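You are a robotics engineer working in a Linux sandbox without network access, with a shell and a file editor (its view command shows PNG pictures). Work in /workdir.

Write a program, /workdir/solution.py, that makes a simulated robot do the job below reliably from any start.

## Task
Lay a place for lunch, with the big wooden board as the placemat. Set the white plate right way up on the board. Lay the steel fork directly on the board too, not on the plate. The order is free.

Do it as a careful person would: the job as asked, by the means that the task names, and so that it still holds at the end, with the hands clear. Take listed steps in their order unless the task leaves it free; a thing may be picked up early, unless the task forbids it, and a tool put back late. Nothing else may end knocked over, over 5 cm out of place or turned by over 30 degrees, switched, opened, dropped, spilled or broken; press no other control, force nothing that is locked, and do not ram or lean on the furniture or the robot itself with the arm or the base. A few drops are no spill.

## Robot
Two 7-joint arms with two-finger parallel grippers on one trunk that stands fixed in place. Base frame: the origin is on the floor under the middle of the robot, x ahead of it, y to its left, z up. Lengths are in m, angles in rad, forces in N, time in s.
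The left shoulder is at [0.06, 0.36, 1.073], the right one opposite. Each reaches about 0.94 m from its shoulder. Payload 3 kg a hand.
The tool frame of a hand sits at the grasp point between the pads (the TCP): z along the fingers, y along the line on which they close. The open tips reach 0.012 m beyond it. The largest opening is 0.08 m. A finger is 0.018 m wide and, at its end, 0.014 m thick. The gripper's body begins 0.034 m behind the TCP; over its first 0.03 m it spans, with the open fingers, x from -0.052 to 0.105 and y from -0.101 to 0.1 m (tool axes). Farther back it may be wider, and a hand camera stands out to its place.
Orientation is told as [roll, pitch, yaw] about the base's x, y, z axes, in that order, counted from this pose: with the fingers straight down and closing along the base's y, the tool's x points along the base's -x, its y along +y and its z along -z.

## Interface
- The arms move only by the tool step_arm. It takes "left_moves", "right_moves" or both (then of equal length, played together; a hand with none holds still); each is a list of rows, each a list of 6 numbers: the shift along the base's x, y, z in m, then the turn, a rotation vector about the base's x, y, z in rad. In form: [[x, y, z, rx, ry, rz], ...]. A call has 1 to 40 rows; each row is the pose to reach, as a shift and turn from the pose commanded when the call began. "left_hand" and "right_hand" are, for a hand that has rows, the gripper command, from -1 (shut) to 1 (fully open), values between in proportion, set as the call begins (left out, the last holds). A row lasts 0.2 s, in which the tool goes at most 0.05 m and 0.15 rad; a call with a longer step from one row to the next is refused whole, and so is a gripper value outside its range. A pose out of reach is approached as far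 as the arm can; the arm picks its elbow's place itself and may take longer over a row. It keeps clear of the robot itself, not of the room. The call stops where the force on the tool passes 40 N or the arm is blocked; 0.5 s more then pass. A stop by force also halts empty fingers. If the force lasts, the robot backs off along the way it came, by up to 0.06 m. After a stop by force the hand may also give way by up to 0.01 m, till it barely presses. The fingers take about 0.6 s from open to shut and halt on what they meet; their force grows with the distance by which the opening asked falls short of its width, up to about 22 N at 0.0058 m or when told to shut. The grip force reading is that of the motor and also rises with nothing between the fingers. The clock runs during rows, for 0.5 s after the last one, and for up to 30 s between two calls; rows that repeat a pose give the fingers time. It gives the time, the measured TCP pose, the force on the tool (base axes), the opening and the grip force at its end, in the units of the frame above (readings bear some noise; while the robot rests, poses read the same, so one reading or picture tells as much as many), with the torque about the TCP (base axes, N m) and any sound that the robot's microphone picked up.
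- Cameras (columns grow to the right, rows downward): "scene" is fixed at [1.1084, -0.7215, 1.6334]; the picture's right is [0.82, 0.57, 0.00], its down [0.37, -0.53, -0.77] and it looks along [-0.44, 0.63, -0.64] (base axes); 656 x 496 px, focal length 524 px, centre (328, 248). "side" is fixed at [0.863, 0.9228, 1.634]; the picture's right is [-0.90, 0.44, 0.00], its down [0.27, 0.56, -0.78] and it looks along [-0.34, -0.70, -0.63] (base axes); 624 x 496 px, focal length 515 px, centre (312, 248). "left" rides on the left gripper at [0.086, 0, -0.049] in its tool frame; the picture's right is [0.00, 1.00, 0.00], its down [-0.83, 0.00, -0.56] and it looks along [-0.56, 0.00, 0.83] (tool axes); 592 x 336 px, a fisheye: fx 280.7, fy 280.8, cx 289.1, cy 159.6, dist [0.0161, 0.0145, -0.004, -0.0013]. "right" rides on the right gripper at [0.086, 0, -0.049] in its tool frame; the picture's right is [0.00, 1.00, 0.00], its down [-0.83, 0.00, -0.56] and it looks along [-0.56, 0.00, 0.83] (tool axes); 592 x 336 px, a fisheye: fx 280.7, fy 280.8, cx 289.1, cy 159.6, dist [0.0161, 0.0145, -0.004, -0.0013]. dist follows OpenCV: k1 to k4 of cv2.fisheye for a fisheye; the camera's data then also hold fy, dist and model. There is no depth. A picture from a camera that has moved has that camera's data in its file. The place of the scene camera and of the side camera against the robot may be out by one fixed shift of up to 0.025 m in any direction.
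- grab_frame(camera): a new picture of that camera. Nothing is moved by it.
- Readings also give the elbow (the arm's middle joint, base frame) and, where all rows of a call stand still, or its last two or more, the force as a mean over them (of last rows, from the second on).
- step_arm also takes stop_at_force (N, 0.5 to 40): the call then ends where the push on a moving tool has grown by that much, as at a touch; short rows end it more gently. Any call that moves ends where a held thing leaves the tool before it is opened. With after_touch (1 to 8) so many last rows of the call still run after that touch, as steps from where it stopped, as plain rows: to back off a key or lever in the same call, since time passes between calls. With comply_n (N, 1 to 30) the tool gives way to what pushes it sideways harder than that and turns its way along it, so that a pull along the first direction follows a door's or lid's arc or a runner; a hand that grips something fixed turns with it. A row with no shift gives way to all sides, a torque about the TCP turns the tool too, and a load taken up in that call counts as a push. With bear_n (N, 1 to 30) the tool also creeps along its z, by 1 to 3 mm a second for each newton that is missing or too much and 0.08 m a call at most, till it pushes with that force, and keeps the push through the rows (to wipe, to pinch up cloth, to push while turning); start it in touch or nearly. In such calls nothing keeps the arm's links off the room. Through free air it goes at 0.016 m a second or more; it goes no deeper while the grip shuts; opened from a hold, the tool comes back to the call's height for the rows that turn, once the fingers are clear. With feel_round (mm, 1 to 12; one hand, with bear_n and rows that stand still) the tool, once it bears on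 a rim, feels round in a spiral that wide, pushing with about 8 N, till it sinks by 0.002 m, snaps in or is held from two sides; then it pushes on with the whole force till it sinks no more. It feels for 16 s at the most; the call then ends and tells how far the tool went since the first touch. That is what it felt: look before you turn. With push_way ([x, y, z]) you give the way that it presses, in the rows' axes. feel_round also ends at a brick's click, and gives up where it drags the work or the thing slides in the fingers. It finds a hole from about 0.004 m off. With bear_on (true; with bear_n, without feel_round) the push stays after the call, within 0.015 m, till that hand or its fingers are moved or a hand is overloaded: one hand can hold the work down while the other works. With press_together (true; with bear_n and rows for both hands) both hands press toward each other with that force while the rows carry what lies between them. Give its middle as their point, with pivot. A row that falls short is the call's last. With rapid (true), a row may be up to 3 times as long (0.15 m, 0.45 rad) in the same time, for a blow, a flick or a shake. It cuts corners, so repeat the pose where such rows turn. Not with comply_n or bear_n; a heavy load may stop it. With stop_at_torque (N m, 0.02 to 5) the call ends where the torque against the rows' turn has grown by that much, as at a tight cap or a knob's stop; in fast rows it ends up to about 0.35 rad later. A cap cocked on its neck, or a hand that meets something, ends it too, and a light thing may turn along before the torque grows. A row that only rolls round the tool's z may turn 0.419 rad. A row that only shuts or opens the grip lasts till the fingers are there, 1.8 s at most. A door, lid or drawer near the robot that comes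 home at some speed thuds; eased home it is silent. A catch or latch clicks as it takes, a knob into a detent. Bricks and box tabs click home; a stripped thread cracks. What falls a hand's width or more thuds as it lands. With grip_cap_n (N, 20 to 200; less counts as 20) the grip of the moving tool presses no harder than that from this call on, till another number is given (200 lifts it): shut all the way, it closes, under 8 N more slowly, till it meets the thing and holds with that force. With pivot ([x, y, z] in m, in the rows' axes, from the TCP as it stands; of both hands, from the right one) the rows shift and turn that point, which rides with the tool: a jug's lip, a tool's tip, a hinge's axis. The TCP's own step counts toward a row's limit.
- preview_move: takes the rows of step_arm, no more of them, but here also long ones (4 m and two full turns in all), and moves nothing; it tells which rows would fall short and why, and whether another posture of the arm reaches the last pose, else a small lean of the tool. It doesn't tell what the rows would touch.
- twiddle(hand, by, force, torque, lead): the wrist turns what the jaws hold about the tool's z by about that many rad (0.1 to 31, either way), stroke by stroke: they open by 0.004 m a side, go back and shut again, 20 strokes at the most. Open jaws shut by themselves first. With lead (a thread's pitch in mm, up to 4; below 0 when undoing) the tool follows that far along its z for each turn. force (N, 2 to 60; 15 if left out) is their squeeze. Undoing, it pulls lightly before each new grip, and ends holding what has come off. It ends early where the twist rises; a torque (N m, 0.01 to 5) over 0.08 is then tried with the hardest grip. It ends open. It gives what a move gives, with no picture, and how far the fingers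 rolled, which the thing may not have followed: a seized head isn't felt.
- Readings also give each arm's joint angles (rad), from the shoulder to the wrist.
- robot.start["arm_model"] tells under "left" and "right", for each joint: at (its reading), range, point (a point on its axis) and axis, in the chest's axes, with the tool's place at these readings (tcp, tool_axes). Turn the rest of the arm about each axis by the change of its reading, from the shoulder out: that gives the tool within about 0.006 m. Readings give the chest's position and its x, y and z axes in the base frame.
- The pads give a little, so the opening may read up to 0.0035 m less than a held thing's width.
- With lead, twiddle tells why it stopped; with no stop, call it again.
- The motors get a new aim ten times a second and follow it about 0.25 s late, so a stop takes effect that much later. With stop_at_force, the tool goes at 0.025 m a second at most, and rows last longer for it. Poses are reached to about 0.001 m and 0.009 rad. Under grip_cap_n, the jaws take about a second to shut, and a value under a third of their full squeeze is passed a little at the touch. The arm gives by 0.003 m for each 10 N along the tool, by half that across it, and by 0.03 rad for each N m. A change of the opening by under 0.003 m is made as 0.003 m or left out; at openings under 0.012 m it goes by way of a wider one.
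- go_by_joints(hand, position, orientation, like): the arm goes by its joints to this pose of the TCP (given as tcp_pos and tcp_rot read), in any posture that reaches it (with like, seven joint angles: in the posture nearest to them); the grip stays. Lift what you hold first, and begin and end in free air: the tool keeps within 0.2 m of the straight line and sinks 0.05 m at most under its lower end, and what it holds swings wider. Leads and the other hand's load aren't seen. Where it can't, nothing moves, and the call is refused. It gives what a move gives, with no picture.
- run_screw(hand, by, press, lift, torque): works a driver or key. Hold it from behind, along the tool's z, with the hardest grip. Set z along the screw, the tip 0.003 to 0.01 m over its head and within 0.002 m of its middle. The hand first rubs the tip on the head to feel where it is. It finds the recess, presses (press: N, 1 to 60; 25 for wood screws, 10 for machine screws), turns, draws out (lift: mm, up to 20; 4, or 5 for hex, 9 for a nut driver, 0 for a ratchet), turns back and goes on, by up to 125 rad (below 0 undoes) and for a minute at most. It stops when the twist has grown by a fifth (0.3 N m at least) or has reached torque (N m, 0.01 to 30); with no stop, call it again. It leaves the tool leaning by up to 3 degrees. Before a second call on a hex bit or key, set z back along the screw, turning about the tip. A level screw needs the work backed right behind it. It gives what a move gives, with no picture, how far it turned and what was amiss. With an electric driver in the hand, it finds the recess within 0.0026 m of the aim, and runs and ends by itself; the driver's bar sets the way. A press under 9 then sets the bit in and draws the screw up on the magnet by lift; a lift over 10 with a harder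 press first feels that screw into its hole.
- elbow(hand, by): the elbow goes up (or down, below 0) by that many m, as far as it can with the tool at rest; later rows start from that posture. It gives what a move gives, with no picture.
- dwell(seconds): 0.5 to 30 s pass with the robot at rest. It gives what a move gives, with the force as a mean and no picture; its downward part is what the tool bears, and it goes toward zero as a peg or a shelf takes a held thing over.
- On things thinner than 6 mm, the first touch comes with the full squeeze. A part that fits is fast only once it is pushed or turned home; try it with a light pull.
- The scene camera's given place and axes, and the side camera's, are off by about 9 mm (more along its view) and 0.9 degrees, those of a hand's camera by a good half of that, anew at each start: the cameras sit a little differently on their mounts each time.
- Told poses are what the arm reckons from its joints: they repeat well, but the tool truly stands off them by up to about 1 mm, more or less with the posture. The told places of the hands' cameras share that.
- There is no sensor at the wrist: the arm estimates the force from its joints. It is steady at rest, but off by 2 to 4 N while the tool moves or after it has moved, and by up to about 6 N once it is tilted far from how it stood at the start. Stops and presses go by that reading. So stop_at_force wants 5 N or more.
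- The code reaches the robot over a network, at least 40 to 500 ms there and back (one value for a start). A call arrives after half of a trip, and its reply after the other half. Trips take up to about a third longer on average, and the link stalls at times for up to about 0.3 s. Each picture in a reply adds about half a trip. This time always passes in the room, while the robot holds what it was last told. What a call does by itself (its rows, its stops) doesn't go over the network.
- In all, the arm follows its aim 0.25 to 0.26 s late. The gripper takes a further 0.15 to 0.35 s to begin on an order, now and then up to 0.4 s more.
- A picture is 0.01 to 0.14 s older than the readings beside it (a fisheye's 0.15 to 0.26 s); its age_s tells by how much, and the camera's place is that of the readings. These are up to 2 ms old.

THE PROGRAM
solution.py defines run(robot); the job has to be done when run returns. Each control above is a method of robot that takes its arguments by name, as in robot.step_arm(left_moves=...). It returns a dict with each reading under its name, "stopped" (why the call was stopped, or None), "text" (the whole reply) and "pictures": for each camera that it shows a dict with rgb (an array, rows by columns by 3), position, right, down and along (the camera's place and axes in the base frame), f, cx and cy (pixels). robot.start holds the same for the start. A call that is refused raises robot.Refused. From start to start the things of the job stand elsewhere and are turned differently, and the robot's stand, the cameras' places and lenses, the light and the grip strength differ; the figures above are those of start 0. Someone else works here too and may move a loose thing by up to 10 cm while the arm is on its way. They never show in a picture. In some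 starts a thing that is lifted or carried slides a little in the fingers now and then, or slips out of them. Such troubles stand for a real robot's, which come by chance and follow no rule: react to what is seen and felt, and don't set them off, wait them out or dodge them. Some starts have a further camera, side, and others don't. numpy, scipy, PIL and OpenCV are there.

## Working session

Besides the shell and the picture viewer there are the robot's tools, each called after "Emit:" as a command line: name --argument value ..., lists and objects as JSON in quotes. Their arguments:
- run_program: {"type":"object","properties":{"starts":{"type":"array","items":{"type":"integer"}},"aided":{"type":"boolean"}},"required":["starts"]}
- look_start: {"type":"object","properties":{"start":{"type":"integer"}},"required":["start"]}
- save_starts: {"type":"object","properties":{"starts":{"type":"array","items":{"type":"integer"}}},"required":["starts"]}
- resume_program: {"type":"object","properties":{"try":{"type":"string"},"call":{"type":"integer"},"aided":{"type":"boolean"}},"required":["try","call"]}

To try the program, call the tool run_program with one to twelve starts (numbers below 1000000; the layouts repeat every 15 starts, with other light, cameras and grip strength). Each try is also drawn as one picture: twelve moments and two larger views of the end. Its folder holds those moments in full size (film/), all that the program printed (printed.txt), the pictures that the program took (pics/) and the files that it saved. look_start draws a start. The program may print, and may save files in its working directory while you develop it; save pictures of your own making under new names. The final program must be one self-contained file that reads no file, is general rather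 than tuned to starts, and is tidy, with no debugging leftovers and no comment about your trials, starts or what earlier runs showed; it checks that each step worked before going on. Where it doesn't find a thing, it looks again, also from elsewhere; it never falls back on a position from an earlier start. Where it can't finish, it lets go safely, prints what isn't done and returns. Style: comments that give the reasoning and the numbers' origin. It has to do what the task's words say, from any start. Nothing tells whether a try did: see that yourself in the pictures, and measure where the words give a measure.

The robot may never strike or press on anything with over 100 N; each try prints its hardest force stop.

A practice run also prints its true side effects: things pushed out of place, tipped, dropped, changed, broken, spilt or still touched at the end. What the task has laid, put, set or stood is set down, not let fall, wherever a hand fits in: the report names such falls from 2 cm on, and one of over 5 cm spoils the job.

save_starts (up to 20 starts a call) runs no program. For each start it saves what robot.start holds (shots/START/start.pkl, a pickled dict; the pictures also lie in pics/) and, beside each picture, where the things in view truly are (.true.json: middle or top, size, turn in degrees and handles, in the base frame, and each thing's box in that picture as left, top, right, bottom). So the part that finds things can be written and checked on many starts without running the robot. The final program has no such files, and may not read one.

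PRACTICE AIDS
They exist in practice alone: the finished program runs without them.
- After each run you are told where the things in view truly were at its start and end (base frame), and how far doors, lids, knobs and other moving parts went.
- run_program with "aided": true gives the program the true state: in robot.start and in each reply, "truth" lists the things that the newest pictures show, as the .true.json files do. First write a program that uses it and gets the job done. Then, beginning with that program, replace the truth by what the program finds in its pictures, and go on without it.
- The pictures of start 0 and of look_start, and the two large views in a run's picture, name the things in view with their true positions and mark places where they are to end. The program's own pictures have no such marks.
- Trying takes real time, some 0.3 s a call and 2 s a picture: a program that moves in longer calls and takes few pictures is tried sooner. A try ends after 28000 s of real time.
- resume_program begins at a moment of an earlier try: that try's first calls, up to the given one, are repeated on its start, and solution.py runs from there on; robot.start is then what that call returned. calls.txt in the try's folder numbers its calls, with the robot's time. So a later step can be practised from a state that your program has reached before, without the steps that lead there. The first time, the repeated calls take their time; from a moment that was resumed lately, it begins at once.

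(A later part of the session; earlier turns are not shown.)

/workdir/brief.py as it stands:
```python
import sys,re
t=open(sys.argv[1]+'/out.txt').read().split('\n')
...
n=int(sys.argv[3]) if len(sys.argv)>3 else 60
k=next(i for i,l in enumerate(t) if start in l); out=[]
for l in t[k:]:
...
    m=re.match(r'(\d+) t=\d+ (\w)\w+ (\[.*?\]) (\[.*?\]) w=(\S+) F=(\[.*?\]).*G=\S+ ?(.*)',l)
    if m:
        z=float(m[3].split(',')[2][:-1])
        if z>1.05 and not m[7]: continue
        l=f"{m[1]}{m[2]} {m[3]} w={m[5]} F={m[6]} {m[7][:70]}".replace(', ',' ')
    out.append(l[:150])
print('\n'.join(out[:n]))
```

```bash
cd /workdir && sed -n 760,1080p main.py; cat dev.sh devtail.py x_dropplate.py summ.py
```

```text
        step = 0.005
        points = grid(self.board.middle, 0.25, 0.35, step)
        rgb, seen = view.sample(points)
        around = (np.abs(self.board.inset(points) + 0.05) < 0.03) & (points[..., 0] > self.front + 0.02)
        return (seen & around & (woodness(rgb) > 0.7)).sum() * step ** 2 > 0.003

    def has_room(self, points):
        """Whether these points keep 3 mm over the board and the counter, or before their edges."""
        over_something = (points[:, 0] > self.front - 0.003) | (self.board.inset(points) > -0.003)
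        return not np.any(over_something & (points[:, 2] < self.board.ground(points) + 0.003))


# ---------------------------------------------------------------- the errands

class Errand:
    """Getting one thing onto the board. `seen` is the newest estimate of where it is. A subclass
    tells how it is spotted, inspected, picked, placed and released, and when it is in place."""
    ATTEMPTS = 8

    def __init__(self, counter):
        self.counter, self.laid = counter, False
        self.seen = max((self.spot(arm.views[2], counter.board) for arm in counter.arms),
                        key=lambda thing: thing.score)
        self.arm = counter.left if counter.board.local(self.seen.middle)[1] > 0 else counter.right

    def arm_for(self, guess):
        """What lies to one side of the board goes to the arm on that side."""
        aside = self.counter.board.local(guess.middle)[1]
        return self.arm if abs(aside) < BOARD_LENGTH / 2 else self.counter.arms[int(aside < 0)]

    def find(self):
        """Look closely where the thing should be, and else at whatever a search turns up."""
        searched = (self.spot(view, self.counter.board) for view in self.counter.search(self.arm, self.seen.middle))
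        if not any(guess.score > 0.25 and self.inspect(guess) for guess in itertools.chain([self.seen], searched)):
            raise Trouble(f"the {self.name} was not found")

    def check(self):
        """Whether a new picture shows the thing in place, on the board as that lies now."""
        self.find()
        if self.counter.board_moved(self.arm.views[-1]):
            self.counter.find_board([])
            self.find()
        return self.in_place()

    def let_go(self):
        """Set down, where it is, whatever the hand still holds."""
        self.arm.rest()
        if self.arm.holds:
            self.arm.move([*self.arm.position[:2], self.counter.z], step=0.0035, stop_at_force=7)
            self.release()

    def see_to(self):
        """Lay the thing till it is in place; tell whether it is. One that fell there is laid anew."""
        try:
            for _ in range(self.ATTEMPTS):
                if self.check() and self.laid:
                    return True
                self.laid = self.pick() and self.place()
                self.let_go()
                self.arm.rise(self.counter.z + self.clear_height)
            return self.check()
        except (Trouble, self.arm.robot.Refused) as trouble:
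            print(f"Trouble: {trouble}")
            self.let_go()
            return False


class PlateErrand(Errand):
    name, spot = "plate", staticmethod(spot_plate)
    clear_height = 0.22  # the hand lies on its side and has to turn upright over the bowl
    # The lip rises at 28 degrees; fingers at that slope lie flat on it and keep the plate level.
    SLOPE, OPENING = np.radians(28), 0.04
    # With the fingers nearly level, the wrist has room to work only when rolled aside like this.
    POSTURE = [0.0, 0.0, 0.2, 2.3, -1.75, 0.45, 0.45]
    # The corners of the open fingertips, and the front of the gripper's body, in the tool's axes.
    HAND = np.array([*itertools.product((-0.012, 0.012), np.array([-1, 1]) * (OPENING / 2 + FINGER_THICK), [FINGER_TIP]),
                     *itertools.product(np.linspace(*BODY_X, 4), np.linspace(-BODY_Y, BODY_Y, 21), [BODY_Z])])

    def inspect(self, guess):
        """Look down at the plate from close by; tell whether it was found there."""
        arm = self.arm_for(guess)
        self.counter.take_turn(arm)
        view = arm.look_at(guess.middle, 0.26, -arm.side * 1.2)
        ring = spot_plate(view, self.counter.board)
        plate = measure_plate(view, ring)
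        if ring.score < 0.25 or plate.score < 0.75:
            return False
        self.seen, self.arm = plate, arm
        return True

    def in_place(self):
        """Level, its rim at the height of an upright plate's, and all of it over the board."""
        plate, board = self.seen, self.counter.board
        return (board.inset(plate.middle) > PLATE_RADIUS - 0.005 and np.linalg.norm(plate.lean) < 0.09
                and abs(plate.middle[2] - PLATE_HEIGHT - board.middle[2]) < 0.008)

    def rim_grip(self, plate, yaw):
        """The tool's pose for pinching the rim from heading `yaw`. It goes in by 11 mm, so that the tips
        stay within the 25 mm by which the plate overhangs a bowl. The camera is on the outer side."""
        level = hand_axes(yaw - self.arm.side * np.pi / 2, (self.SLOPE - np.pi / 2) * heading(yaw + np.pi / 2))
        rim = -PLATE_RADIUS * heading(yaw) - 0.001 * UP
        return plate.middle + plate.axes @ (rim + 0.011 * level[:, 2]), plate.axes @ level

    def draw_to_edge(self, hand):
        """A plate that lies flat leaves the lower finger no room, unless it overhangs an edge. The
        hand turns its wide sides to the front and the back, away from what stands beside the plate."""
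        distance = next(distance for distance in itertools.count(0.0, 0.003)
                        if self.counter.has_room(hand - distance * heading(0)))
        well = self.seen.middle + self.seen.axes @ [-0.02, 0.0, -PLATE_DEPTH]
        shift = -(distance + 0.008) * heading(0)
        self.arm.draw(well, self.arm.side * np.pi / 2, shift)
        self.seen = Plate(self.seen.middle + shift, score=1.0)

    def pick(self):
        arm, views = self.arm, self.arm.views[-1:]
        # Pointing a little outwards of the arm's line keeps the wrist from lining up with the forearm.
        x, y = self.seen.middle[:2] * [1, arm.side] - SHOULDER
        yaw = arm.side * np.clip(np.arctan2(y, x) + 0.3, 0.0, 0.5)
        grip, axes = self.rim_grip(self.seen, yaw)
        if not self.counter.has_room(grip + self.HAND @ axes.T):
            self.draw_to_edge(grip + self.HAND @ axes.T)
            return False
        # A swing may sink by 0.05, and the gripper's body hangs 0.07 under the TCP.
        arm.swing(grip - 0.07 * axes[:, 2] + 0.15 * UP, axes, self.POSTURE)
        # Two looks on the way down sharpen the estimate, and show that the plate is still there.
        for height in (0.11, 0.055):
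            arm.move(grip - 0.045 * axes[:, 2] + height * UP, axes, opening=self.OPENING)
            views.append(arm.look())
            self.counter.refine(arm)
            self.seen = fit_plate(views, self.seen)
            if min(self.seen.score, fit_plate(views[-1:], self.seen).score) < 0.7:
                return False
        grip, axes = self.rim_grip(self.seen, yaw)
        before = grip - 0.045 * axes[:, 2]
        if arm.move(before, axes, 0.015, stop_at_force=10) and arm.move(grip, axes, 0.01, stop_at_force=8):
            arm.grip(0.0)
            # Anything wider than twice the rim is not the rim lying flat between the pads.
            if arm.holds and arm.opening < 0.008:
                return True
            arm.grip(self.OPENING)
        arm.move(before, axes, 0.015)
        return False

    def place(self):
        """The gripper's body hangs lower than the plate, so it has to stay before the board: the
        rim comes 14 mm inside the front edge, and 0.03 off the middle to leave the fork more room."""
        arm, board = self.arm, self.counter.board
        middle = (board.middle + (PLATE_RADIUS + 0.014 - BOARD_DEPTH / 2) * board.back
                  + arm.side * 0.03 * board.left + PLATE_HEIGHT * UP)
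        goal, axes = self.rim_grip(Plate(middle), board.yaw)
        # The plate sags by up to 0.03 at its far side. It stays high till it is off the bowl, 0.19 on.
        lifted = np.r_[arm.position[:2], max(arm.position[2], goal[2]) + 0.06]
        across = (goal - lifted) * [1, 1, 0]
        clear = lifted + across * 0.19 / max(np.linalg.norm(across), 0.19)
        for position, way, step in ((lifted, arm.axes, 0.009), (clear, axes, 0.02),
                                    (goal + 0.06 * UP, axes, 0.02), (goal + 0.033 * UP, axes, 0.012)):
            if not (arm.move(position, way, step) and arm.holds):
                under = arm.position + PLATE_RADIUS * board.back
                self.seen = Plate([*under[:2], board.ground(under) + PLATE_HEIGHT], score=1.0)
                return False
        # The lower fingertip touches first, 11 mm before a level plate would; its far side has sagged
        # onto the board by then.
        landed = arm.touch_down(goal[2] + 0.011) and arm.holds
        self.release()
        self.seen = Plate(middle, score=1.0)
        return landed

    def release(self):
        """Open by 12 mm while moving half as far, so that the lower finger stays put; then back out."""
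        arm = self.arm
        arm.move(arm.position + 0.006 * arm.side * arm.axes[:, 1], step=0.002, opening=0.016)
        arm.grip(0.016)
        arm.move(arm.position - 0.06 * unit(arm.axes[:, 2] * [1, 1, 0]), step=0.008)


class ForkErrand(Errand):
    name, spot = "fork", staticmethod(spot_fork)
    clear_height = 0.13  # over the timer and the bowl
    BALANCE = -0.027  # where the handle is arched, near the centre of mass
    # Where along the fork it may be gripped, and with what opening: narrow ones fit beside a step.
    HOLDS = [*itertools.product((BALANCE, -0.008, -0.045, -0.07), (0.036, 0.022)), (0.068, 0.044)]

    def __init__(self, counter, plate):
        super().__init__(counter)
        self.plate, self.held_at = plate, None

    def inspect(self, guess):
        """Look along the fork from close by, following it if it isn't where it was expected."""
        arm = self.arm_for(guess)
        for _ in range(2):
            self.counter.take_turn(arm)
            fork = spot_fork(arm.look_at(guess.middle, 0.23, guess.yaw), self.counter.board)
            if fork.score > 0.4:
                self.seen, self.arm = fork, arm
                return True
            if fork.score < 0.25 or np.linalg.norm(fork.middle - guess.middle) > 0.15:
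                break
            guess = fork
        return False

    def in_place(self):
        """All of it on the board, and clear of the plate."""
        line = self.seen.at(FORK_ALONG)
        from_plate = np.linalg.norm((line - self.plate.seen.middle)[:, :2], axis=1) - PLATE_RADIUS
        return bool(np.all(np.minimum(self.counter.board.inset(line), from_plate) > FORK_HALF + 0.004))

    def grips(self):
        """Ways to grip the fork as (along it, opening, the tool's axes), with both fingers on one
        level and the gripper's body over the timer. Upright ones near the balance come first."""
        arm, fork, grips = self.arm, self.seen, []
        timer = spot_timer(arm.views, fork.middle, self.counter.z)
        for (along, opening), flip, roll, pitch in itertools.product(
                self.HOLDS, (0, np.pi), (0, -0.11, 0.11, -0.2, 0.2), (0, -0.25, 0.25, -0.45, 0.45)):
            twist = arm.unwrap(fork.yaw + flip)
            axes = hand_axes(twist, roll * heading(fork.yaw) + pitch * heading(fork.yaw + np.pi / 2))
            reach = opening / 2 + FINGER_THICK + 0.002
            step = np.ptp(self.counter.board.ground(fork.at(along + np.array([[-0.011], [0.011]]), [-reach, reach])))
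            x, y, z = ((timer - fork.at(along, 0, FINGER_TIP + 0.002)) @ axes).T
            under_body = (x > BODY_X[0] - 0.004) & (x < BODY_X[1] + 0.004) & (np.abs(y) < BODY_Y + 0.004)
            if step < 0.004 and np.all(z[under_body] > BODY_Z + 0.002) and np.isclose(twist, arm.nearest_twist(twist)):
                # Rolled fingers end higher, so they count the more, the farther from the arch's top.
                cost = (20 * abs(along - self.BALANCE) + 20 * abs(opening - 0.036) + 0.1 * flip + 2 * abs(pitch)
                        + abs(roll) * (6 + 150 * abs(along + 0.008)))
                grips.append((cost, along, opening, axes))
        return [grip[1:] for grip in sorted(grips, key=lambda grip: grip[0])]

    def still_there(self):
        fork = fit_fork(self.arm.look(), self.seen, 9, 0.06, whole=False)
        self.seen = fork if fork.score > 0.35 else Fork(self.seen.middle, self.seen.yaw)
        return fork.score > 0.35

    def pick(self):
        arm, board = self.arm, self.counter.board
        self.counter.refine(arm)
        grips = self.grips()
        for along, opening, axes in grips[:60]:
            if all(arm.reaches(self.seen.at(along, 0, height), axes) for height in (0.06, FINGER_TIP)):
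                break
        else:
            # It lies too far off, or too close beside the board for a finger to go between.
            shift = -0.05 * heading(0) if grips else 0.03 * arm.side * board.left
            arm.draw(self.seen.at(-0.01, 0, FORK_HIGH[2]), self.seen.yaw + np.pi / 2, shift)
            return False
        arm.move(self.seen.at(along, 0, 0.11), axes, opening=opening)
        arm.move(self.seen.at(along, 0, 0.05), axes)
        if not self.still_there():
            return False
        spot = self.seen.at(along)
        tips = np.array([(x, y, FINGER_TIP) for x in (-0.009, 0.009)
                         for y in (-opening / 2 - FINGER_THICK, opening / 2 + FINGER_THICK)]) @ axes.T
        # The middle between the tips is aimed at the fork, and their lowest corner will touch.
        tcp = spot - tips.mean(0)
        tcp[2] = board.ground(spot) - tips[:, 2].min()
        arm.move(tcp + 0.02 * UP, axes, 0.012)
        if not arm.touch_down(tcp[2]):
            return False
        # Backing off keeps the tips from scraping; rolled fingers rise by themselves as they shut.
        arm.move(arm.position + (0.0003 if abs(axes[2, 1]) > 0.05 else 0.0013) * UP)
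        if not self.still_there() or abs((self.seen.at(along) - spot) @ axes[:, 1]) > opening / 2 - 0.005:
            return False
        arm.grip(0.0)
        if not arm.holds:
            arm.grip(opening)
        self.held_at = along
        return arm.holds

    def place(self):
        """It goes midway between the plate and the board's end, its tines away from the diner."""
        arm, board = self.arm, self.counter.board
        plate_aside = arm.side * board.local(self.plate.seen.middle)[1] if self.plate.in_place() else 0.0
        aside = (plate_aside + PLATE_RADIUS + BOARD_LENGTH / 2) / 2
        goal = Fork(board.middle + arm.side * aside * board.left, board.yaw, 1.0)
        # The hand keeps its pitch against the fork, so that the fork comes down level, but not its roll.
        turned = turn((goal.yaw - self.seen.yaw) * UP)
        axes = turned @ arm.axes
        axes = turn(np.cross(axes[:, 1], unit(axes[:, 1] * [1, 1, 0]))) @ axes
        height = arm.position[2] - board.ground(self.seen.at(self.held_at))
        tcp = goal.at(self.held_at) + turned @ (arm.position - self.seen.at(self.held_at))
        tcp[2] = board.middle[2] + height
        # Lifted just over the timer, it is turned on the way to a point that has counter all round it.
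        lifted = np.r_[arm.position[:2], self.counter.z + height + TIMER_HEIGHT + 0.008]
        halfway = (lifted + tcp) / 2
        halfway = np.r_[(halfway - min(board.local(halfway)[0], 0) * board.back)[:2], lifted[2]]
        for position, way, step in ((lifted, arm.axes, 0.013), (halfway, axes, 0.03),
                                    (tcp + 0.035 * UP, axes, 0.03), (tcp + 0.015 * UP, axes, 0.01)):
            if not (arm.move(position, way, step) and arm.holds):
                self.seen = Fork([*arm.position[:2], board.ground(arm.position)], 0.0)
                return False
        landed = arm.touch_down(tcp[2]) and arm.holds
        self.release()
        self.seen = goal
        return landed

    def release(self):
        """Opening by 18 mm only keeps the fingers off the plate."""
        opening = self.arm.opening + 0.018
        self.arm.move(self.arm.position + 0.002 * UP, opening=opening)
        self.arm.grip(opening)


def run(robot):
    counter = Counter(robot)
    plate_done = fork_done = False
    try:
        counter.survey()
    except (Trouble, robot.Refused) as trouble:
        print(f"Trouble: {trouble}")
    else:
        plate = PlateErrand(counter)
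        fork = ForkErrand(counter, plate)
        plate_done = plate.see_to()
        fork_done = fork.see_to()
        # The work on the fork went on close beside the plate, so that is looked at once more.
        plate_done = plate_done and plate.see_to()
    for arm in counter.arms:
        counter.park(arm)
    for name, done in (("plate", plate_done), ("fork", fork_done)):
        print(f"The {name} lies on the board." if done else f"Not done: the {name} is not laid on the board.")
#!/bin/sh
cat main.py devtail.py "$@" > solution.py && python -c "import solution"


# ---- development wrapper
import sys, pickle, time, traceback
np.set_printoptions(precision=4, suppress=True, linewidth=170)
_out = []; _pics = []
def _fmt(v):
    if isinstance(v,(Board,Plate,Fork)): return f"{type(v).__name__}({v.middle} {np.round(getattr(v,'yaw',None) if hasattr(v,'yaw') else v.lean,3)} s={v.score:.2f})"
    if isinstance(v,np.ndarray) and v.size>9: return f"array{v.shape}"
    return str(v)
def _trace(owner,name,extra=None,label=None):
    f=owner[name] if isinstance(owner,dict) else getattr(owner,name)
    def g(*a,**k):
        r=f(*a,**k)
        if not(name=='fit_fork' and k.get('whole',True)) and not(name=='fit_plate' and sys._getframe(1).f_code.co_name=='<genexpr>'): _out.append(f"  {label or name} -> {_fmt(r)} {extra(*a,**k) if extra else ''}")
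        return r
    owner.__setitem__(name,g) if isinstance(owner,dict) else setattr(owner,name,g)
for _n in('spot_board','fit_board','spot_plate','measure_plate','fit_plate','spot_fork','fit_fork','spot_timer','spot_counter_front'): _trace(globals(),_n)
_trace(globals(),'fit_mount',lambda m,mount,*a:f"{len(m)} pairs {mount}")
for _c in (PlateErrand,ForkErrand):
    for _n in ('pick','place','in_place'): _trace(_c,_n,None,_n+'_'+_c.name)
_trace(Counter,'board_moved'); _trace(Arm,'draw',None,'draw_it')
PlateErrand.spot=staticmethod(spot_plate); ForkErrand.spot=staticmethod(spot_fork)
_trace(Arm,'touch_down',lambda s,z,*a:f"due {z:.4f} at {s.position[2]:.4f}")
class _Spy:
    def __init__(s,r): s.r=r; s.start=r.start; s.Refused=r.Refused; s.last=r.start; s.n=0
    def __getattr__(s,name):
        def g(**k):
            rep=getattr(s.r,name)(**k); s.n+=1
            if name=='grab_frame':
                c=k['camera']; _pics.append(dict(cam=c,pic=rep['pictures'][c],opening=s.last.get(c+'_grip_width'),truth=rep.get('truth'),n=s.n)); _out.append(f"{s.n} picture {len(_pics)-1} {c}")
            elif name=='preview_move':
                if 'every row' not in rep['text']: _out.append(f"{s.n} preview: {rep['text'][:150]}")
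            elif name=='dwell': s.last=rep
            else:
                s.last=rep; h=k.get('hand') or ('left' if 'left_moves' in k else 'right')
                _out.append(f"{s.n} t={rep['clock']:.0f} {h} {rep[h+'_tcp_pos']} {rep[h+'_tcp_rot']} w={rep[h+'_grip_width']} F={rep[h+'_wrist_force']} "+(str(rep[h+'_joint angles']) if name!='step_arm' or abs(rep[h+'_tcp_rot'][0])>0.8 else '')+f" G={rep[h+'_grasp_force']} "+((rep['stopped'] or '')[:60] if 'as was asked' in (rep['stopped'] or '') else (rep['stopped'] or '')[:400])+(' REACH' if 'out of reach' in rep['text'] else '')+str(rep.get('sound','') or ''))
                if rep['stopped'] and 'as was asked' not in rep['stopped']:
                    _out.append('STOP '+rep['text'].replace('\n','; ')[:900]); s.grab_frame(camera=h); s.grab_frame(camera='scene')
            return rep
        return g
_run=run
def run(robot):
    try: _run(_Spy(robot))
    except Exception: print(traceback.format_exc()[-900:]); _out.append(traceback.format_exc())
    finally:
        open('out.txt','w').write('\n'.join(_out)+'\n'); pickle.dump(_pics,open('log.pkl','wb'))

# ---- test: drop the plate once on its way, and stop after the plate
_place=PlateErrand.place; _first=[True]
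def _dropping(self):
    if not _first: return _place(self)
    _first.pop(); arm=self.arm
    rng=np.random.default_rng(int(abs(arm.position[0]*1e4+arm.position[1]*1e5))%10000)
    frac=rng.uniform(*FRACS)
    board=self.counter.board
    middle=(board.middle + (PLATE_RADIUS + 0.014 - BOARD_DEPTH / 2) * board.back+0.03*board.left+PLATE_HEIGHT*UP)
    goal,axes=self.rim_grip(Plate(middle),board.yaw)
    lifted=arm.position+0.06*UP; arm.move(lifted,None,0.009)
    way=(goal-lifted)*[1,1,0]; D=np.linalg.norm(way); d=max(frac,0)*D
    def at(d): return lifted+way*d/D+UP*(goal[2]+0.06-lifted[2])*max(d-0.19,0)/(D-0.19)
    yaw=0.3*(1-min(d/0.19,1)); ax=self.rim_grip(Plate(middle),yaw)[1]
    arm.move(at(d),ax,0.02); arm.move(at(d+0.03*(frac>0)),ax,0.008,opening=0.03); arm.grip(0.03)
    print('dropped at',round(frac,2)); _out.append('  DROP')
    under = arm.position + PLATE_RADIUS * board.back
    self.seen = Plate([*under[:2], board.ground(under) + PLATE_HEIGHT], score=1.0)
    return False
PlateErrand.place=_dropping
ForkErrand.see_to=lambda self: True
FRACS=(-0.08,0.5)
import sys,glob,re
for d in sorted(glob.glob(f'runs/{sys.argv[1]}_*')):
    t=open(d+'/out.txt').read()
    ev=re.findall(r'^  ((?:pick|place|draw)_\w+) -> (\S+)',t,re.M)
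    print(d[-9:],' '.join(f"{a}={b}" for a,b in ev),'| pics',t.count(' picture '),'previews',t.count('preview:'),'REACH',t.count('REACH'),'STOP',t.count('\nSTOP'),'TB' if 'Traceback' in t else '')
```

```bash
cd /workdir && ./dev.sh && python brief.py runs/014_start236 DROP 60
```

```text
  DROP
  spot_plate -> Plate([0.7312 0.185  0.9487] [0. 0.] s=0.78) 
  measure_plate -> Plate([0.7291 0.2056 0.9459] [-0.321  0.003] s=1.00) 
64l [0.7089 0.2017 1.0247] w=0.0 F=[0.6 0.0 3.0] 
65l [0.7088 0.2007 0.9696] w=0.0 F=[0.5 -0.8 1.0] 
66l [0.7096 0.2005 0.9473] w=0.0 F=[0.0 0.4 4.4] stopped in row 9 (left hand): the force on the tool changed 
  touch_down -> True due 0.9447 at 0.9473
67l [0.6393 0.2015 0.9469] w=0.0 F=[3.8 1.8 6.3] 
  draw_it -> None 
  pick_plate -> False 
  spot_plate -> Plate([0.6725 0.1877 0.9447] [0. 0.] s=0.83) 
  measure_plate -> Plate([0.6712 0.2106 0.945 ] [-0.296  0.008] s=1.00) 
75l [0.6508 0.2066 1.0233] w=0.0 F=[2.0 -1.2 1.8] 
76l [0.651 0.207 0.9694] w=0.0 F=[1.6 0.2 1.7] 
77l [0.6513 0.2071 0.9453] w=0.0 F=[0.1 1.0 2.7] stopped in row 9 (left hand): the force on the tool changed 
  touch_down -> True due 0.9438 at 0.9453
78l [0.6411 0.2072 0.9454] w=0.0 F=[4.5 2.6 4.7] 
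  draw_it -> None 
  pick_plate -> False 
  spot_plate -> Plate([0.6658 0.19   0.9447] [0. 0.] s=0.84) 
  measure_plate -> Plate([0.6637 0.2111 0.9446] [-0.291  0.006] s=1.00) 
  fit_plate -> Plate([0.6632 0.2108 0.9441] [-0.293 -0.003] s=1.00) 
  fit_plate -> Plate([0.6625 0.2111 0.9447] [-0.289  0.002] s=1.00) 
89l [0.5345 0.2081 1.0169] w=0.0395 F=[1.4 1.0 0.5] 
  fit_plate -> Plate([0.6632 0.2108 0.9443] [-0.289 -0.002] s=1.00) 
  fit_plate -> Plate([0.6633 0.2106 0.9444] [-0.288 -0.003] s=1.00) 
92l [0.5342 0.2082 0.9603] w=0.0395 F=[1.9 1.2 1.3] 
93l [0.5736 0.2039 0.9394] w=0.0395 F=[1.9 1.4 1.1] 
94l [0.5738 0.204 0.941] w=0.0049 F=[4.0 2.0 5.2] 
  pick_plate -> True 
95l [0.5727 0.2043 0.9996] w=0.0046 F=[0.6 0.1 -1.0] 
96l [0.5987 0.0151 1.0017] w=0.0053 F=[1.8 1.0 -0.8] 
97l [0.5999 -0.0042 1.0013] w=0.0053 F=[1.6 0.8 0.1] 
98l [0.6009 -0.0048 0.9746] w=0.0053 F=[3.3 1.5 -0.8] 
99l [0.6012 -0.0044 0.952] w=0.0046 F=[3.5 2.3 1.1] stopped in row 10 (left hand): the force on the tool changed
  touch_down -> True due 0.9525 at 0.9520
100l [0.6041 -0.0043 0.9565] w=0.0168 F=[1.6 1.3 0.3] 
101l [0.6041 -0.0044 0.9563] w=0.0168 F=[1.9 1.5 0.3] 
102l [0.5439 -0.0046 0.9568] w=0.0164 F=[2.4 0.4 3.9] 
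  place_plate -> True 
  spot_plate -> Plate([ 0.6956 -0.0105  0.9367] [0. 0.] s=0.75) 
  measure_plate -> Plate([ 0.6919 -0.0031  0.9483] [-0.013 -0.001] s=1.00) 
  spot_plate -> Plate([ 0.696  -0.0096  0.9367] [0. 0.] s=0.76) 
  measure_plate -> Plate([ 0.6919 -0.0029  0.9485] [-0.013  0.   ] s=1.00) 
```

Emit:
run_program --starts '[241,242,243,244,245,246,247,248]'

```text
start 241: the program ran to its end; ended at 179 s after 117 calls; force stops 0; side effects: none; picture: runs/015_start241/film.png
truly, at the start (base frame, m): side plate middle [0.72, 0.3, 0.982], turned 180.0 degrees; large chopping board middle [0.67, -0.135, 0.919], turned -90.0 degrees; fork middle [0.774, -0.525, 0.921], turned -64.0 degrees; cereal bowl middle [0.72, 0.3, 0.944], turned 180.0 degrees
truly, at the end (base frame, m): side plate middle [0.643, -0.1, 0.938], turned 169.0 degrees; large chopping board middle [0.67, -0.135, 0.919], turned -90.0 degrees; fork middle [0.669, -0.28, 0.939], turned -1.0 degrees; cereal bowl middle [0.72, 0.3, 0.944], turned -180.0 degrees
truly, parts that move: toaster browning dial turns from 0 (shut) to 250 (open) degrees: 100 at the start, 100 to 100 on the way, 100 at the end; toaster cancel button slides from 0 (shut) to 2 (open) mm: -0 at the start, -0 to -0 on the way, -0 at the end; toaster lever slides from 0 (shut) to 76 (open) mm: -0 at the start, -0 to -0 on the way, -0 at the end; dial turns from 0 (shut) to 355 (open) degrees: 0 at the start, 0 to 0 on the way, 0 at the end; shallow drawer slides from 0 (shut) to 370 (open) mm: 0 at the start, 0 to 0 on the way, 0 at the end
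The plate lies on the board.
The fork lies on the board.

start 242: the program ran to its end; ended at 247 s after 129 calls; force stops 0; side effects: none; picture: runs/015_start242/film.png
truly, at the start (base frame, m): side plate middle [0.77, 0.35, 0.982], turned -180.0 degrees; large chopping board middle [0.72, -0.085, 0.919], turned -90.0 degrees; fork middle [0.834, -0.53, 0.921], turned -65.0 degrees; cereal bowl middle [0.77, 0.35, 0.944], turned -180.0 degrees
truly, at the end (base frame, m): side plate middle [0.69, -0.052, 0.938], turned 164.0 degrees; large chopping board middle [0.72, -0.085, 0.919], turned -90.0 degrees; fork middle [0.726, -0.232, 0.939], turned 0.0 degrees; cereal bowl middle [0.769, 0.35, 0.944], turned 180.0 degrees
truly, parts that move: toaster browning dial turns from 0 (shut) to 250 (open) degrees: 100 at the start, 100 to 100 on the way, 100 at the end; toaster cancel button slides from 0 (shut) to 2 (open) mm: -0 at the start, -0 to -0 on the way, -0 at the end; toaster lever slides from 0 (shut) to 76 (open) mm: -0 at the start, -0 to -0 on the way, -0 at the end; dial turns from 0 (shut) to 355 (open) degrees: 0 at the start, 0 to 0 on the way, 0 at the end; shallow drawer slides from 0 (shut) to 370 (open) mm: 0 at the start, 0 to 0 on the way, 0 at the end
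The plate lies on the board.
The fork lies on the board.

start 243: the program ran to its end; ended at 161 s after 101 calls; force stops 0; side effects: none; picture: runs/015_start243/film.png
truly, at the start (base frame, m): side plate middle [0.77, 0.35, 0.982], turned -180.0 degrees; large chopping board middle [0.72, -0.085, 0.919], turned -90.0 degrees; fork middle [0.688, -0.533, 0.921], turned 61.0 degrees; cereal bowl middle [0.77, 0.35, 0.944], turned -180.0 degrees; shallow drawer middle [0.841, 0.085, 0.775], slid to 0.0 (shut 0.0, open 0.37)
truly, at the end (base frame, m): side plate middle [0.69, -0.054, 0.938], turned 164.0 degrees; large chopping board middle [0.72, -0.085, 0.919], turned -90.0 degrees; fork middle [0.721, -0.232, 0.939], turned 2.0 degrees; cereal bowl middle [0.77, 0.35, 0.944], turned -180.0 degrees
truly, parts that move: shallow drawer slides from 0 (shut) to 370 (open) mm: 0 at the start, 0 to 0 on the way, 0 at the end; toaster browning dial turns from 0 (shut) to 250 (open) degrees: 100 at the start, 100 to 100 on the way, 100 at the end; toaster cancel button slides from 0 (shut) to 2 (open) mm: -0 at the start, -0 to -0 on the way, -0 at the end; toaster lever slides from 0 (shut) to 76 (open) mm: -0 at the start, -0 to -0 on the way, -0 at the end; dial turns from 0 (shut) to 355 (open) degrees: 0 at the start, 0 to 0 on the way, 0 at the end; food cupboard door turns from 0 (shut) to 98 (open) degrees: 0 at the start, 0 to 0 on the way, 0 at the end
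The plate lies on the board.
The fork lies on the board.

start 244: the program ran to its end; ended at 203 s after 118 calls; force stops 0; side effects: none; picture: runs/015_start244/film.png
truly, at the start (base frame, m): side plate middle [0.77, 0.35, 0.982], turned 180.0 degrees; large chopping board middle [0.72, -0.085, 0.919], turned -90.0 degrees; fork middle [0.755, -0.504, 0.921], turned 113.0 degrees; cereal bowl middle [0.77, 0.35, 0.944], turned 180.0 degrees; dial middle [0.95, -0.45, 0.958], turned to 0.0 degrees (shut 0.0, open 355.0); kitchen timer middle [0.95, -0.45, 0.927], turned -90.0 degrees
truly, at the end (base frame, m): side plate middle [0.689, -0.052, 0.938], turned 164.0 degrees; large chopping board middle [0.72, -0.085, 0.919], turned -90.0 degrees; fork middle [0.718, -0.23, 0.939], turned 0.0 degrees; cereal bowl middle [0.77, 0.35, 0.944], turned 180.0 degrees
truly, parts that move: dial turns from 0 (shut) to 355 (open) degrees: 0 at the start, 0 to 0 on the way, 0 at the end; toaster browning dial turns from 0 (shut) to 250 (open) degrees: 100 at the start, 100 to 100 on the way, 100 at the end; toaster cancel button slides from 0 (shut) to 2 (open) mm: -0 at the start, -0 to -0 on the way, -0 at the end; toaster lever slides from 0 (shut) to 76 (open) mm: -0 at the start, -0 to -0 on the way, -0 at the end; shallow drawer slides from 0 (shut) to 370 (open) mm: 0 at the start, 0 to 0 on the way, 0 at the end
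The plate lies on the board.
The fork lies on the board.

start 245: the program ran to its end; ended at 174 s after 101 calls; force stops 0; side effects: none; picture: runs/015_start245/film.png
truly, at the start (base frame, m): side plate middle [0.72, 0.4, 0.982], turned -180.0 degrees; large chopping board middle [0.67, -0.035, 0.919], turned -90.0 degrees; fork middle [0.65, -0.467, 0.921], turned 138.0 degrees; cereal bowl middle [0.72, 0.4, 0.944], turned -180.0 degrees; shallow drawer middle [0.791, 0.135, 0.775], slid to 0.0 (shut 0.0, open 0.37)
truly, at the end (base frame, m): side plate middle [0.642, -0.005, 0.938], turned 160.0 degrees; large chopping board middle [0.67, -0.035, 0.919], turned -90.0 degrees; fork middle [0.663, -0.179, 0.939], turned 4.0 degrees; cereal bowl middle [0.72, 0.4, 0.944], turned -180.0 degrees
truly, parts that move: shallow drawer slides from 0 (shut) to 370 (open) mm: 0 at the start, 0 to 0 on the way, 0 at the end; toaster browning dial turns from 0 (shut) to 250 (open) degrees: 100 at the start, 100 to 100 on the way, 100 at the end; toaster lever slides from 0 (shut) to 76 (open) mm: -0 at the start, -0 to -0 on the way, -0 at the end; toaster cancel button slides from 0 (shut) to 2 (open) mm: -0 at the start, -0 to -0 on the way, -0 at the end; dial turns from 0 (shut) to 355 (open) degrees: 0 at the start, 0 to 0 on the way, 0 at the end
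The plate lies on the board.
The fork lies on the board.

start 246: the program ran to its end; ended at 187 s after 127 calls; force stops 0; side effects: none; picture: runs/015_start246/film.png
truly, at the start (base frame, m): side plate middle [0.77, 0.35, 0.982], turned 180.0 degrees; large chopping board middle [0.72, -0.085, 0.919], turned -90.0 degrees; fork middle [0.829, -0.563, 0.921], turned 0.0 degrees; cereal bowl middle [0.77, 0.35, 0.944], turned 180.0 degrees
truly, at the end (base frame, m): side plate middle [0.691, -0.055, 0.938], turned 164.0 degrees; large chopping board middle [0.72, -0.085, 0.919], turned -90.0 degrees; fork middle [0.713, -0.232, 0.939], turned 0.0 degrees; cereal bowl middle [0.77, 0.35, 0.944], turned -180.0 degrees
truly, parts that move: toaster browning dial turns from 0 (shut) to 250 (open) degrees: 100 at the start, 100 to 100 on the way, 100 at the end; toaster cancel button slides from 0 (shut) to 2 (open) mm: -0 at the start, -0 to -0 on the way, -0 at the end; toaster lever slides from 0 (shut) to 76 (open) mm: -0 at the start, -0 to -0 on the way, -0 at the end; dial turns from 0 (shut) to 355 (open) degrees: 0 at the start, 0 to 0 on the way, 0 at the end; shallow drawer slides from 0 (shut) to 370 (open) mm: 0 at the start, 0 to 0 on the way, 0 at the end
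The plate lies on the board.
The fork lies on the board.

start 247: the program ran to its end; ended at 210 s after 101 calls; force stops 0; side effects: none; picture: runs/015_start247/film.png
truly, at the start (base frame, m): side plate middle [0.72, 0.35, 0.982], turned -180.0 degrees; large chopping board middle [0.67, -0.085, 0.919], turned -90.0 degrees; fork middle [0.751, -0.53, 0.921], turned 125.0 degrees; cereal bowl middle [0.72, 0.35, 0.944], turned -180.0 degrees
truly, at the end (base frame, m): side plate middle [0.64, -0.053, 0.938], turned 164.0 degrees; large chopping board middle [0.67, -0.085, 0.919], turned -90.0 degrees; fork middle [0.666, -0.233, 0.939], turned -1.0 degrees; cereal bowl middle [0.72, 0.35, 0.944], turned -180.0 degrees
truly, parts that move: toaster browning dial turns from 0 (shut) to 250 (open) degrees: 100 at the start, 100 to 100 on the way, 100 at the end; toaster cancel button slides from 0 (shut) to 2 (open) mm: -0 at the start, -0 to -0 on the way, -0 at the end; toaster lever slides from 0 (shut) to 76 (open) mm: -0 at the start, -0 to -0 on the way, -0 at the end; dial turns from 0 (shut) to 355 (open) degrees: 0 at the start, 0 to 0 on the way, 0 at the end; shallow drawer slides from 0 (shut) to 370 (open) mm: 0 at the start, 0 to 0 on the way, 0 at the end
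The plate lies on the board.
The fork lies on the board.

start 248: the program ran to its end; ended at 212 s after 107 calls; force stops 0; side effects: none; picture: runs/015_start248/film.png
truly, at the start (base frame, m): side plate middle [0.77, 0.4, 0.982], turned -180.0 degrees; large chopping board middle [0.72, -0.035, 0.919], turned -90.0 degrees; fork middle [0.84, -0.374, 0.921], turned -125.0 degrees; cereal bowl middle [0.77, 0.4, 0.944], turned -180.0 degrees
truly, at the end (base frame, m): side plate middle [0.69, -0.003, 0.938], turned 160.0 degrees; large chopping board middle [0.72, -0.035, 0.919], turned -90.0 degrees; fork middle [0.726, -0.183, 0.939], turned 1.0 degrees; cereal bowl middle [0.77, 0.4, 0.944], turned 180.0 degrees
truly, parts that move: toaster browning dial turns from 0 (shut) to 250 (open) degrees: 100 at the start, 100 to 100 on the way, 100 at the end; toaster cancel button slides from 0 (shut) to 2 (open) mm: -0 at the start, -0 to -0 on the way, -0 at the end; toaster lever slides from 0 (shut) to 76 (open) mm: -0 at the start, -0 to -0 on the way, -0 at the end; dial turns from 0 (shut) to 355 (open) degrees: 0 at the start, 0 to 0 on the way, 0 at the end; shallow drawer slides from 0 (shut) to 370 (open) mm: 0 at the start, 0 to 0 on the way, 0 at the end
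The plate lies on the board.
The fork lies on the board.
```

```bash
cd /workdir && python summ.py 015; python summ.py 014; grep -n "STOP" runs/014_start236/out.txt | cut -c1-600; cat runs/014_start236/printed.txt; cat brief.py
```

```text
_start241 pick_plate=True place_plate=True pick_fork=False pick_fork=True place_fork=True | pics 18 previews 2 REACH 0 STOP 0 
_start242 draw_it=None pick_plate=False pick_plate=True place_plate=True pick_fork=False pick_fork=True place_fork=True | pics 19 previews 3 REACH 0 STOP 0 
_start243 pick_plate=True place_plate=True pick_fork=True place_fork=True | pics 15 previews 2 REACH 0 STOP 0 
_start244 pick_plate=True place_plate=True pick_fork=False pick_fork=True place_fork=True | pics 18 previews 2 REACH 0 STOP 0 
_start245 pick_plate=True place_plate=True pick_fork=True place_fork=True | pics 15 previews 2 REACH 0 STOP 0 
_start246 pick_plate=True place_plate=True pick_fork=True place_fork=False pick_fork=True place_fork=True | pics 21 previews 2 REACH 0 STOP 1 
_start247 pick_plate=True place_plate=True pick_fork=True place_fork=True | pics 15 previews 2 REACH 0 STOP 0 
_start248 pick_plate=True place_plate=True pick_fork=True place_fork=True | pics 15 previews 6 REACH 0 STOP 0 
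_start233 pick_plate=True draw_it=None pick_plate=False pick_plate=True place_plate=True | pics 15 previews 2 REACH 0 STOP 0 
_start234 draw_it=None pick_plate=False pick_plate=True draw_it=None pick_plate=False draw_it=None pick_plate=False draw_it=None pick_plate=False pick_plate=True place_plate=True | pics 18 previews 2 REACH 0 STOP 0 
_start235 pick_plate=True pick_plate=True place_plate=True | pics 14 previews 2 REACH 0 STOP 0 
_start236 pick_plate=True draw_it=None pick_plate=False draw_it=None pick_plate=False pick_plate=True place_plate=True | pics 18 previews 2 REACH 0 STOP 1 
_start237 pick_plate=True pick_plate=True place_plate=True | pics 14 previews 2 REACH 0 STOP 0 
_start238 pick_plate=True draw_it=None pick_plate=False draw_it=None pick_plate=False draw_it=None pick_plate=False draw_it=None pick_plate=False draw_it=None pick_plate=False draw_it=None pick_plate=False pick_plate=True place_plate=True | pics 37 previews 4 REACH 0 STOP 0 
_start239 pick_plate=True draw_it=None pick_plate=False pick_plate=True place_plate=True | pics 15 previews 2 REACH 0 STOP 0 
_start240 pick_plate=True draw_it=None pick_plate=False draw_it=None pick_plate=False pick_plate=True place_plate=True | pics 16 previews 2 REACH 0 STOP 0 
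67:STOP clock: 87.0; left_tcp_pos: [0.6456, 0.1906, 1.0485]; left_tcp_rot: [1.077, 0.004, -1.547]; left_wrist_force: [3.6, 0.4, 2.7]; left_ft_torque: [0.22, 0.64, -0.1]; left_grip_width: 0.0301; left_grasp_force: 0.1; left_joint angles: [0.087, 0.049, 0.166, 2.218, -2.201, 0.311, 0.778]; left_elbow: [0.155, 0.3379, 1.3849]; right_tcp_pos: [0.5, -0.4198, 1.2098]; right_tcp_rot: [0.002, 0.0, 0.0]; right_wrist_force: [0.3, 0.3, -0.2]; right_ft_torque: [0.11, 0.06, -0.03]; right_grip_width: 0.0801; right_grasp_force: 0.1; right_joint angles: [-0.098, -0.367, -0.031, 2.1, -0.01, 1.408, -0.126]; rig
dropped at 0.46
The plate lies on the board.
The fork lies on the board.
import sys,re
t=open(sys.argv[1]+'/out.txt').read().split('\n')
start=sys.argv[2] if len(sys.argv)>2 else 'DROP'
n=int(sys.argv[3]) if len(sys.argv)>3 else 60
k=next(i for i,l in enumerate(t) if start in l); out=[]
for l in t[k:]:
    if 'picture' in l or 'fit_mount' in l or '_board' in l or 'lay_' in l or 'in_place_' in l or 'preview' in l or 'board_moved -> False' in l: continue
    m=re.match(r'(\d+) t=\d+ (\w)\w+ (\[.*?\]) (\[.*?\]) w=(\S+) F=(\[.*?\]).*G=\S+ ?(.*)',l)
    if m:
        z=float(m[3].split(',')[2][:-1])
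        if z>1.05 and not m[7]: continue
        l=f"{m[1]}{m[2]} {m[3]} w={m[5]} F={m[6]} {m[7][:70]}".replace(', ',' ')
    out.append(l[:150])
print('\n'.join(out[:n]))
```

```bash
cd /workdir && cat runs/014_start236/calls.txt | cut -c1-220 | sed -n 35,70p; ls runs/014_start236
```

```text
35 56.9 s step_arm
36 59.5 s step_arm
37 59.6 s preview_move
38 62.3 s step_arm
39 63.4 s dwell
40 63.4 s grab_frame
41 67.3 s go_by_joints
42 68.7 s step_arm
43 69.7 s dwell
44 69.8 s grab_frame
45 71.7 s step_arm
46 72.8 s dwell
47 72.8 s grab_frame
48 76.5 s step_arm
49 79.0 s step_arm
50 81.2 s step_arm
51 83.4 s step_arm
52 86.0 s step_arm
53 87.0 s step_arm
54 87.0 s grab_frame
55 87.1 s grab_frame
56 88.9 s step_arm
57 89.9 s dwell
58 91.3 s step_arm
59 91.4 s preview_move
60 94.3 s step_arm
61 95.4 s dwell
62 95.4 s grab_frame
63 96.5 s preview_move
64 101.7 s step_arm
65 103.1 s step_arm
66 105.4 s step_arm
67 108.6 s step_arm
68 109.6 s dwell
69 111.4 s step_arm
70 111.5 s preview_move
calls.txt
film
film.png
log.pkl
out.txt
pics
printed.txt
solution.py
```

```bash
cd /workdir && python brief.py runs/015_start242 spot_counter 22; echo; python brief.py runs/014_start234 spot_counter 16; grep -h "spot_counter" runs/01[45]*/out.txt | tr '\n' ' '; grep -h -m1 "measure_plate" runs/01[45]*/out.txt
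```

```text
  spot_counter_front -> 0.627 
  spot_plate -> Plate([0.7809 0.3302 0.9655] [0. 0.] s=0.55) 
  spot_plate -> Plate([ 1.0561 -0.4667  0.9255] [0. 0.] s=0.08) 
  spot_fork -> Fork([0.99   0.6903 0.9105] -1.683 s=0.21) 
  spot_fork -> Fork([ 0.8331 -0.526   0.9105] -1.122 s=0.63) 
  spot_plate -> Plate([0.771  0.3465 0.9895] [0. 0.] s=0.71) 
  measure_plate -> Plate([0.7699 0.3497 0.9921] [-0.006 -0.006] s=0.97) 
43l [0.7504 0.3492 1.0146] w=0.0 F=[0.4 0.7 1.2] 
44l [0.7506 0.3493 0.9911] w=0.0 F=[-1.2 1.1 2.3] stopped in row 9 (left hand): the force on the tool changed 
  touch_down -> True due 0.9899 at 0.9911
45l [0.7408 0.3493 0.9916] w=0.0 F=[2.9 2.4 4.8] 
  draw_it -> None 
  pick_plate -> False 
  spot_plate -> Plate([0.7663 0.3445 0.9855] [0. 0.] s=0.71) 
  measure_plate -> Plate([0.7648 0.35   0.9925] [-0.001  0.016] s=0.94) 
  fit_plate -> Plate([0.7648 0.3501 0.9923] [-0.002  0.011] s=0.94) 
  fit_plate -> Plate([0.7636 0.3514 0.9937] [-0.003  0.016] s=0.96) 
  fit_plate -> Plate([0.7647 0.3503 0.9929] [-0.001  0.011] s=0.96) 
  fit_plate -> Plate([0.7633 0.3516 0.9942] [-0.001  0.015] s=1.00) 
59l [0.6407 0.3133 1.0093] w=0.04 F=[1.1 3.1 0.1] 
60l [0.6788 0.3249 0.9875] w=0.04 F=[-1.1 3.2 -0.7] 
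61l [0.6791 0.325 0.9891] w=0.0048 F=[1.0 2.4 1.1] 

  spot_counter_front -> 0.6719999999999999 
  spot_plate -> Plate([0.8248 0.3252 0.9698] [0. 0.] s=0.60) 
  spot_plate -> Plate([ 0.7827 -0.4039  0.9258] [0. 0.] s=0.10) 
  spot_fork -> Fork([1.0404 0.6097 0.9108] 1.473 s=0.21) 
  spot_fork -> Fork([ 0.7799 -0.5048  0.9108] 2.491 s=0.67) 
  spot_plate -> Plate([0.8242 0.343  0.9858] [0. 0.] s=0.69) 
  measure_plate -> Plate([0.8208 0.349  0.9922] [-0.001 -0.006] s=0.98) 
43l [0.8012 0.3495 1.0154] w=0.0 F=[0.0 -0.2 0.2] 
44l [0.8011 0.3493 0.9913] w=0.0 F=[0.2 0.1 3.5] stopped in row 9 (left hand): the force on the tool changed 
  touch_down -> True due 0.9901 at 0.9913
45l [0.7846 0.3492 0.9921] w=0.0 F=[3.0 -0.5 6.9] 
  draw_it -> None 
  pick_plate -> False 
  spot_plate -> Plate([0.8181 0.3428 0.9858] [0. 0.] s=0.68) 
  measure_plate -> Plate([0.8157 0.3486 0.9921] [-0.001  0.016] s=0.96) 
  fit_plate -> Plate([0.8158 0.3489 0.9926] [-0.001  0.014] s=0.95) 
  spot_counter_front -> 0.63    spot_counter_front -> 0.6719999999999999    spot_counter_front -> 0.627    spot_counter_front -> 0.627    spot_counter_front -> 0.627    spot_counter_front -> 0.579    spot_counter_front -> 0.6749999999999999    spot_counter_front -> 0.6779999999999999    spot_counter_front -> 0.582    spot_counter_front -> 0.627    spot_counter_front -> 0.627    spot_counter_front -> 0.627    spot_counter_front -> 0.582    spot_counter_front -> 0.627    spot_counter_front -> 0.582    spot_counter_front -> 0.627    measure_plate -> Plate([0.7715 0.4005 0.9927] [0.001 0.007] s=0.92) 
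  measure_plate -> Plate([0.8208 0.349  0.9922] [-0.001 -0.006] s=0.98) 
  measure_plate -> Plate([0.7708 0.3996 0.9921] [-0.001 -0.002] s=0.98) 
  measure_plate -> Plate([0.77   0.3994 0.9924] [ 0.001 -0.002] s=1.00) 
  measure_plate -> Plate([0.7704 0.35   0.9941] [0.001 0.001] s=0.93) 
  measure_plate -> Plate([0.7209 0.349  0.9932] [-0.001  0.008] s=0.93) 
  measure_plate -> Plate([0.8211 0.3484 0.9918] [-0.     0.006] s=0.94) 
  measure_plate -> Plate([0.8217 0.4002 0.9921] [-0.     0.002] s=0.97) 
  measure_plate -> Plate([0.7211 0.2986 0.9929] [-0.001  0.004] s=0.94) 
  measure_plate -> Plate([0.7699 0.3497 0.9921] [-0.006 -0.006] s=0.97) 
  measure_plate -> Plate([0.7702 0.3509 0.9939] [-0.011  0.002] s=0.91) 
  measure_plate -> Plate([0.771  0.3485 0.992 ] [-0.005 -0.002] s=0.94) 
  measure_plate -> Plate([0.7196 0.4    0.9926] [-0.017 -0.011] s=0.97) 
  measure_plate -> Plate([0.77   0.35   0.9922] [-0.013 -0.004] s=0.97) 
  measure_plate -> Plate([0.7222 0.3483 0.992 ] [-0.009 -0.005] s=0.93) 
  measure_plate -> Plate([0.771  0.3987 0.9923] [-0.007 -0.004] s=0.94) 
```

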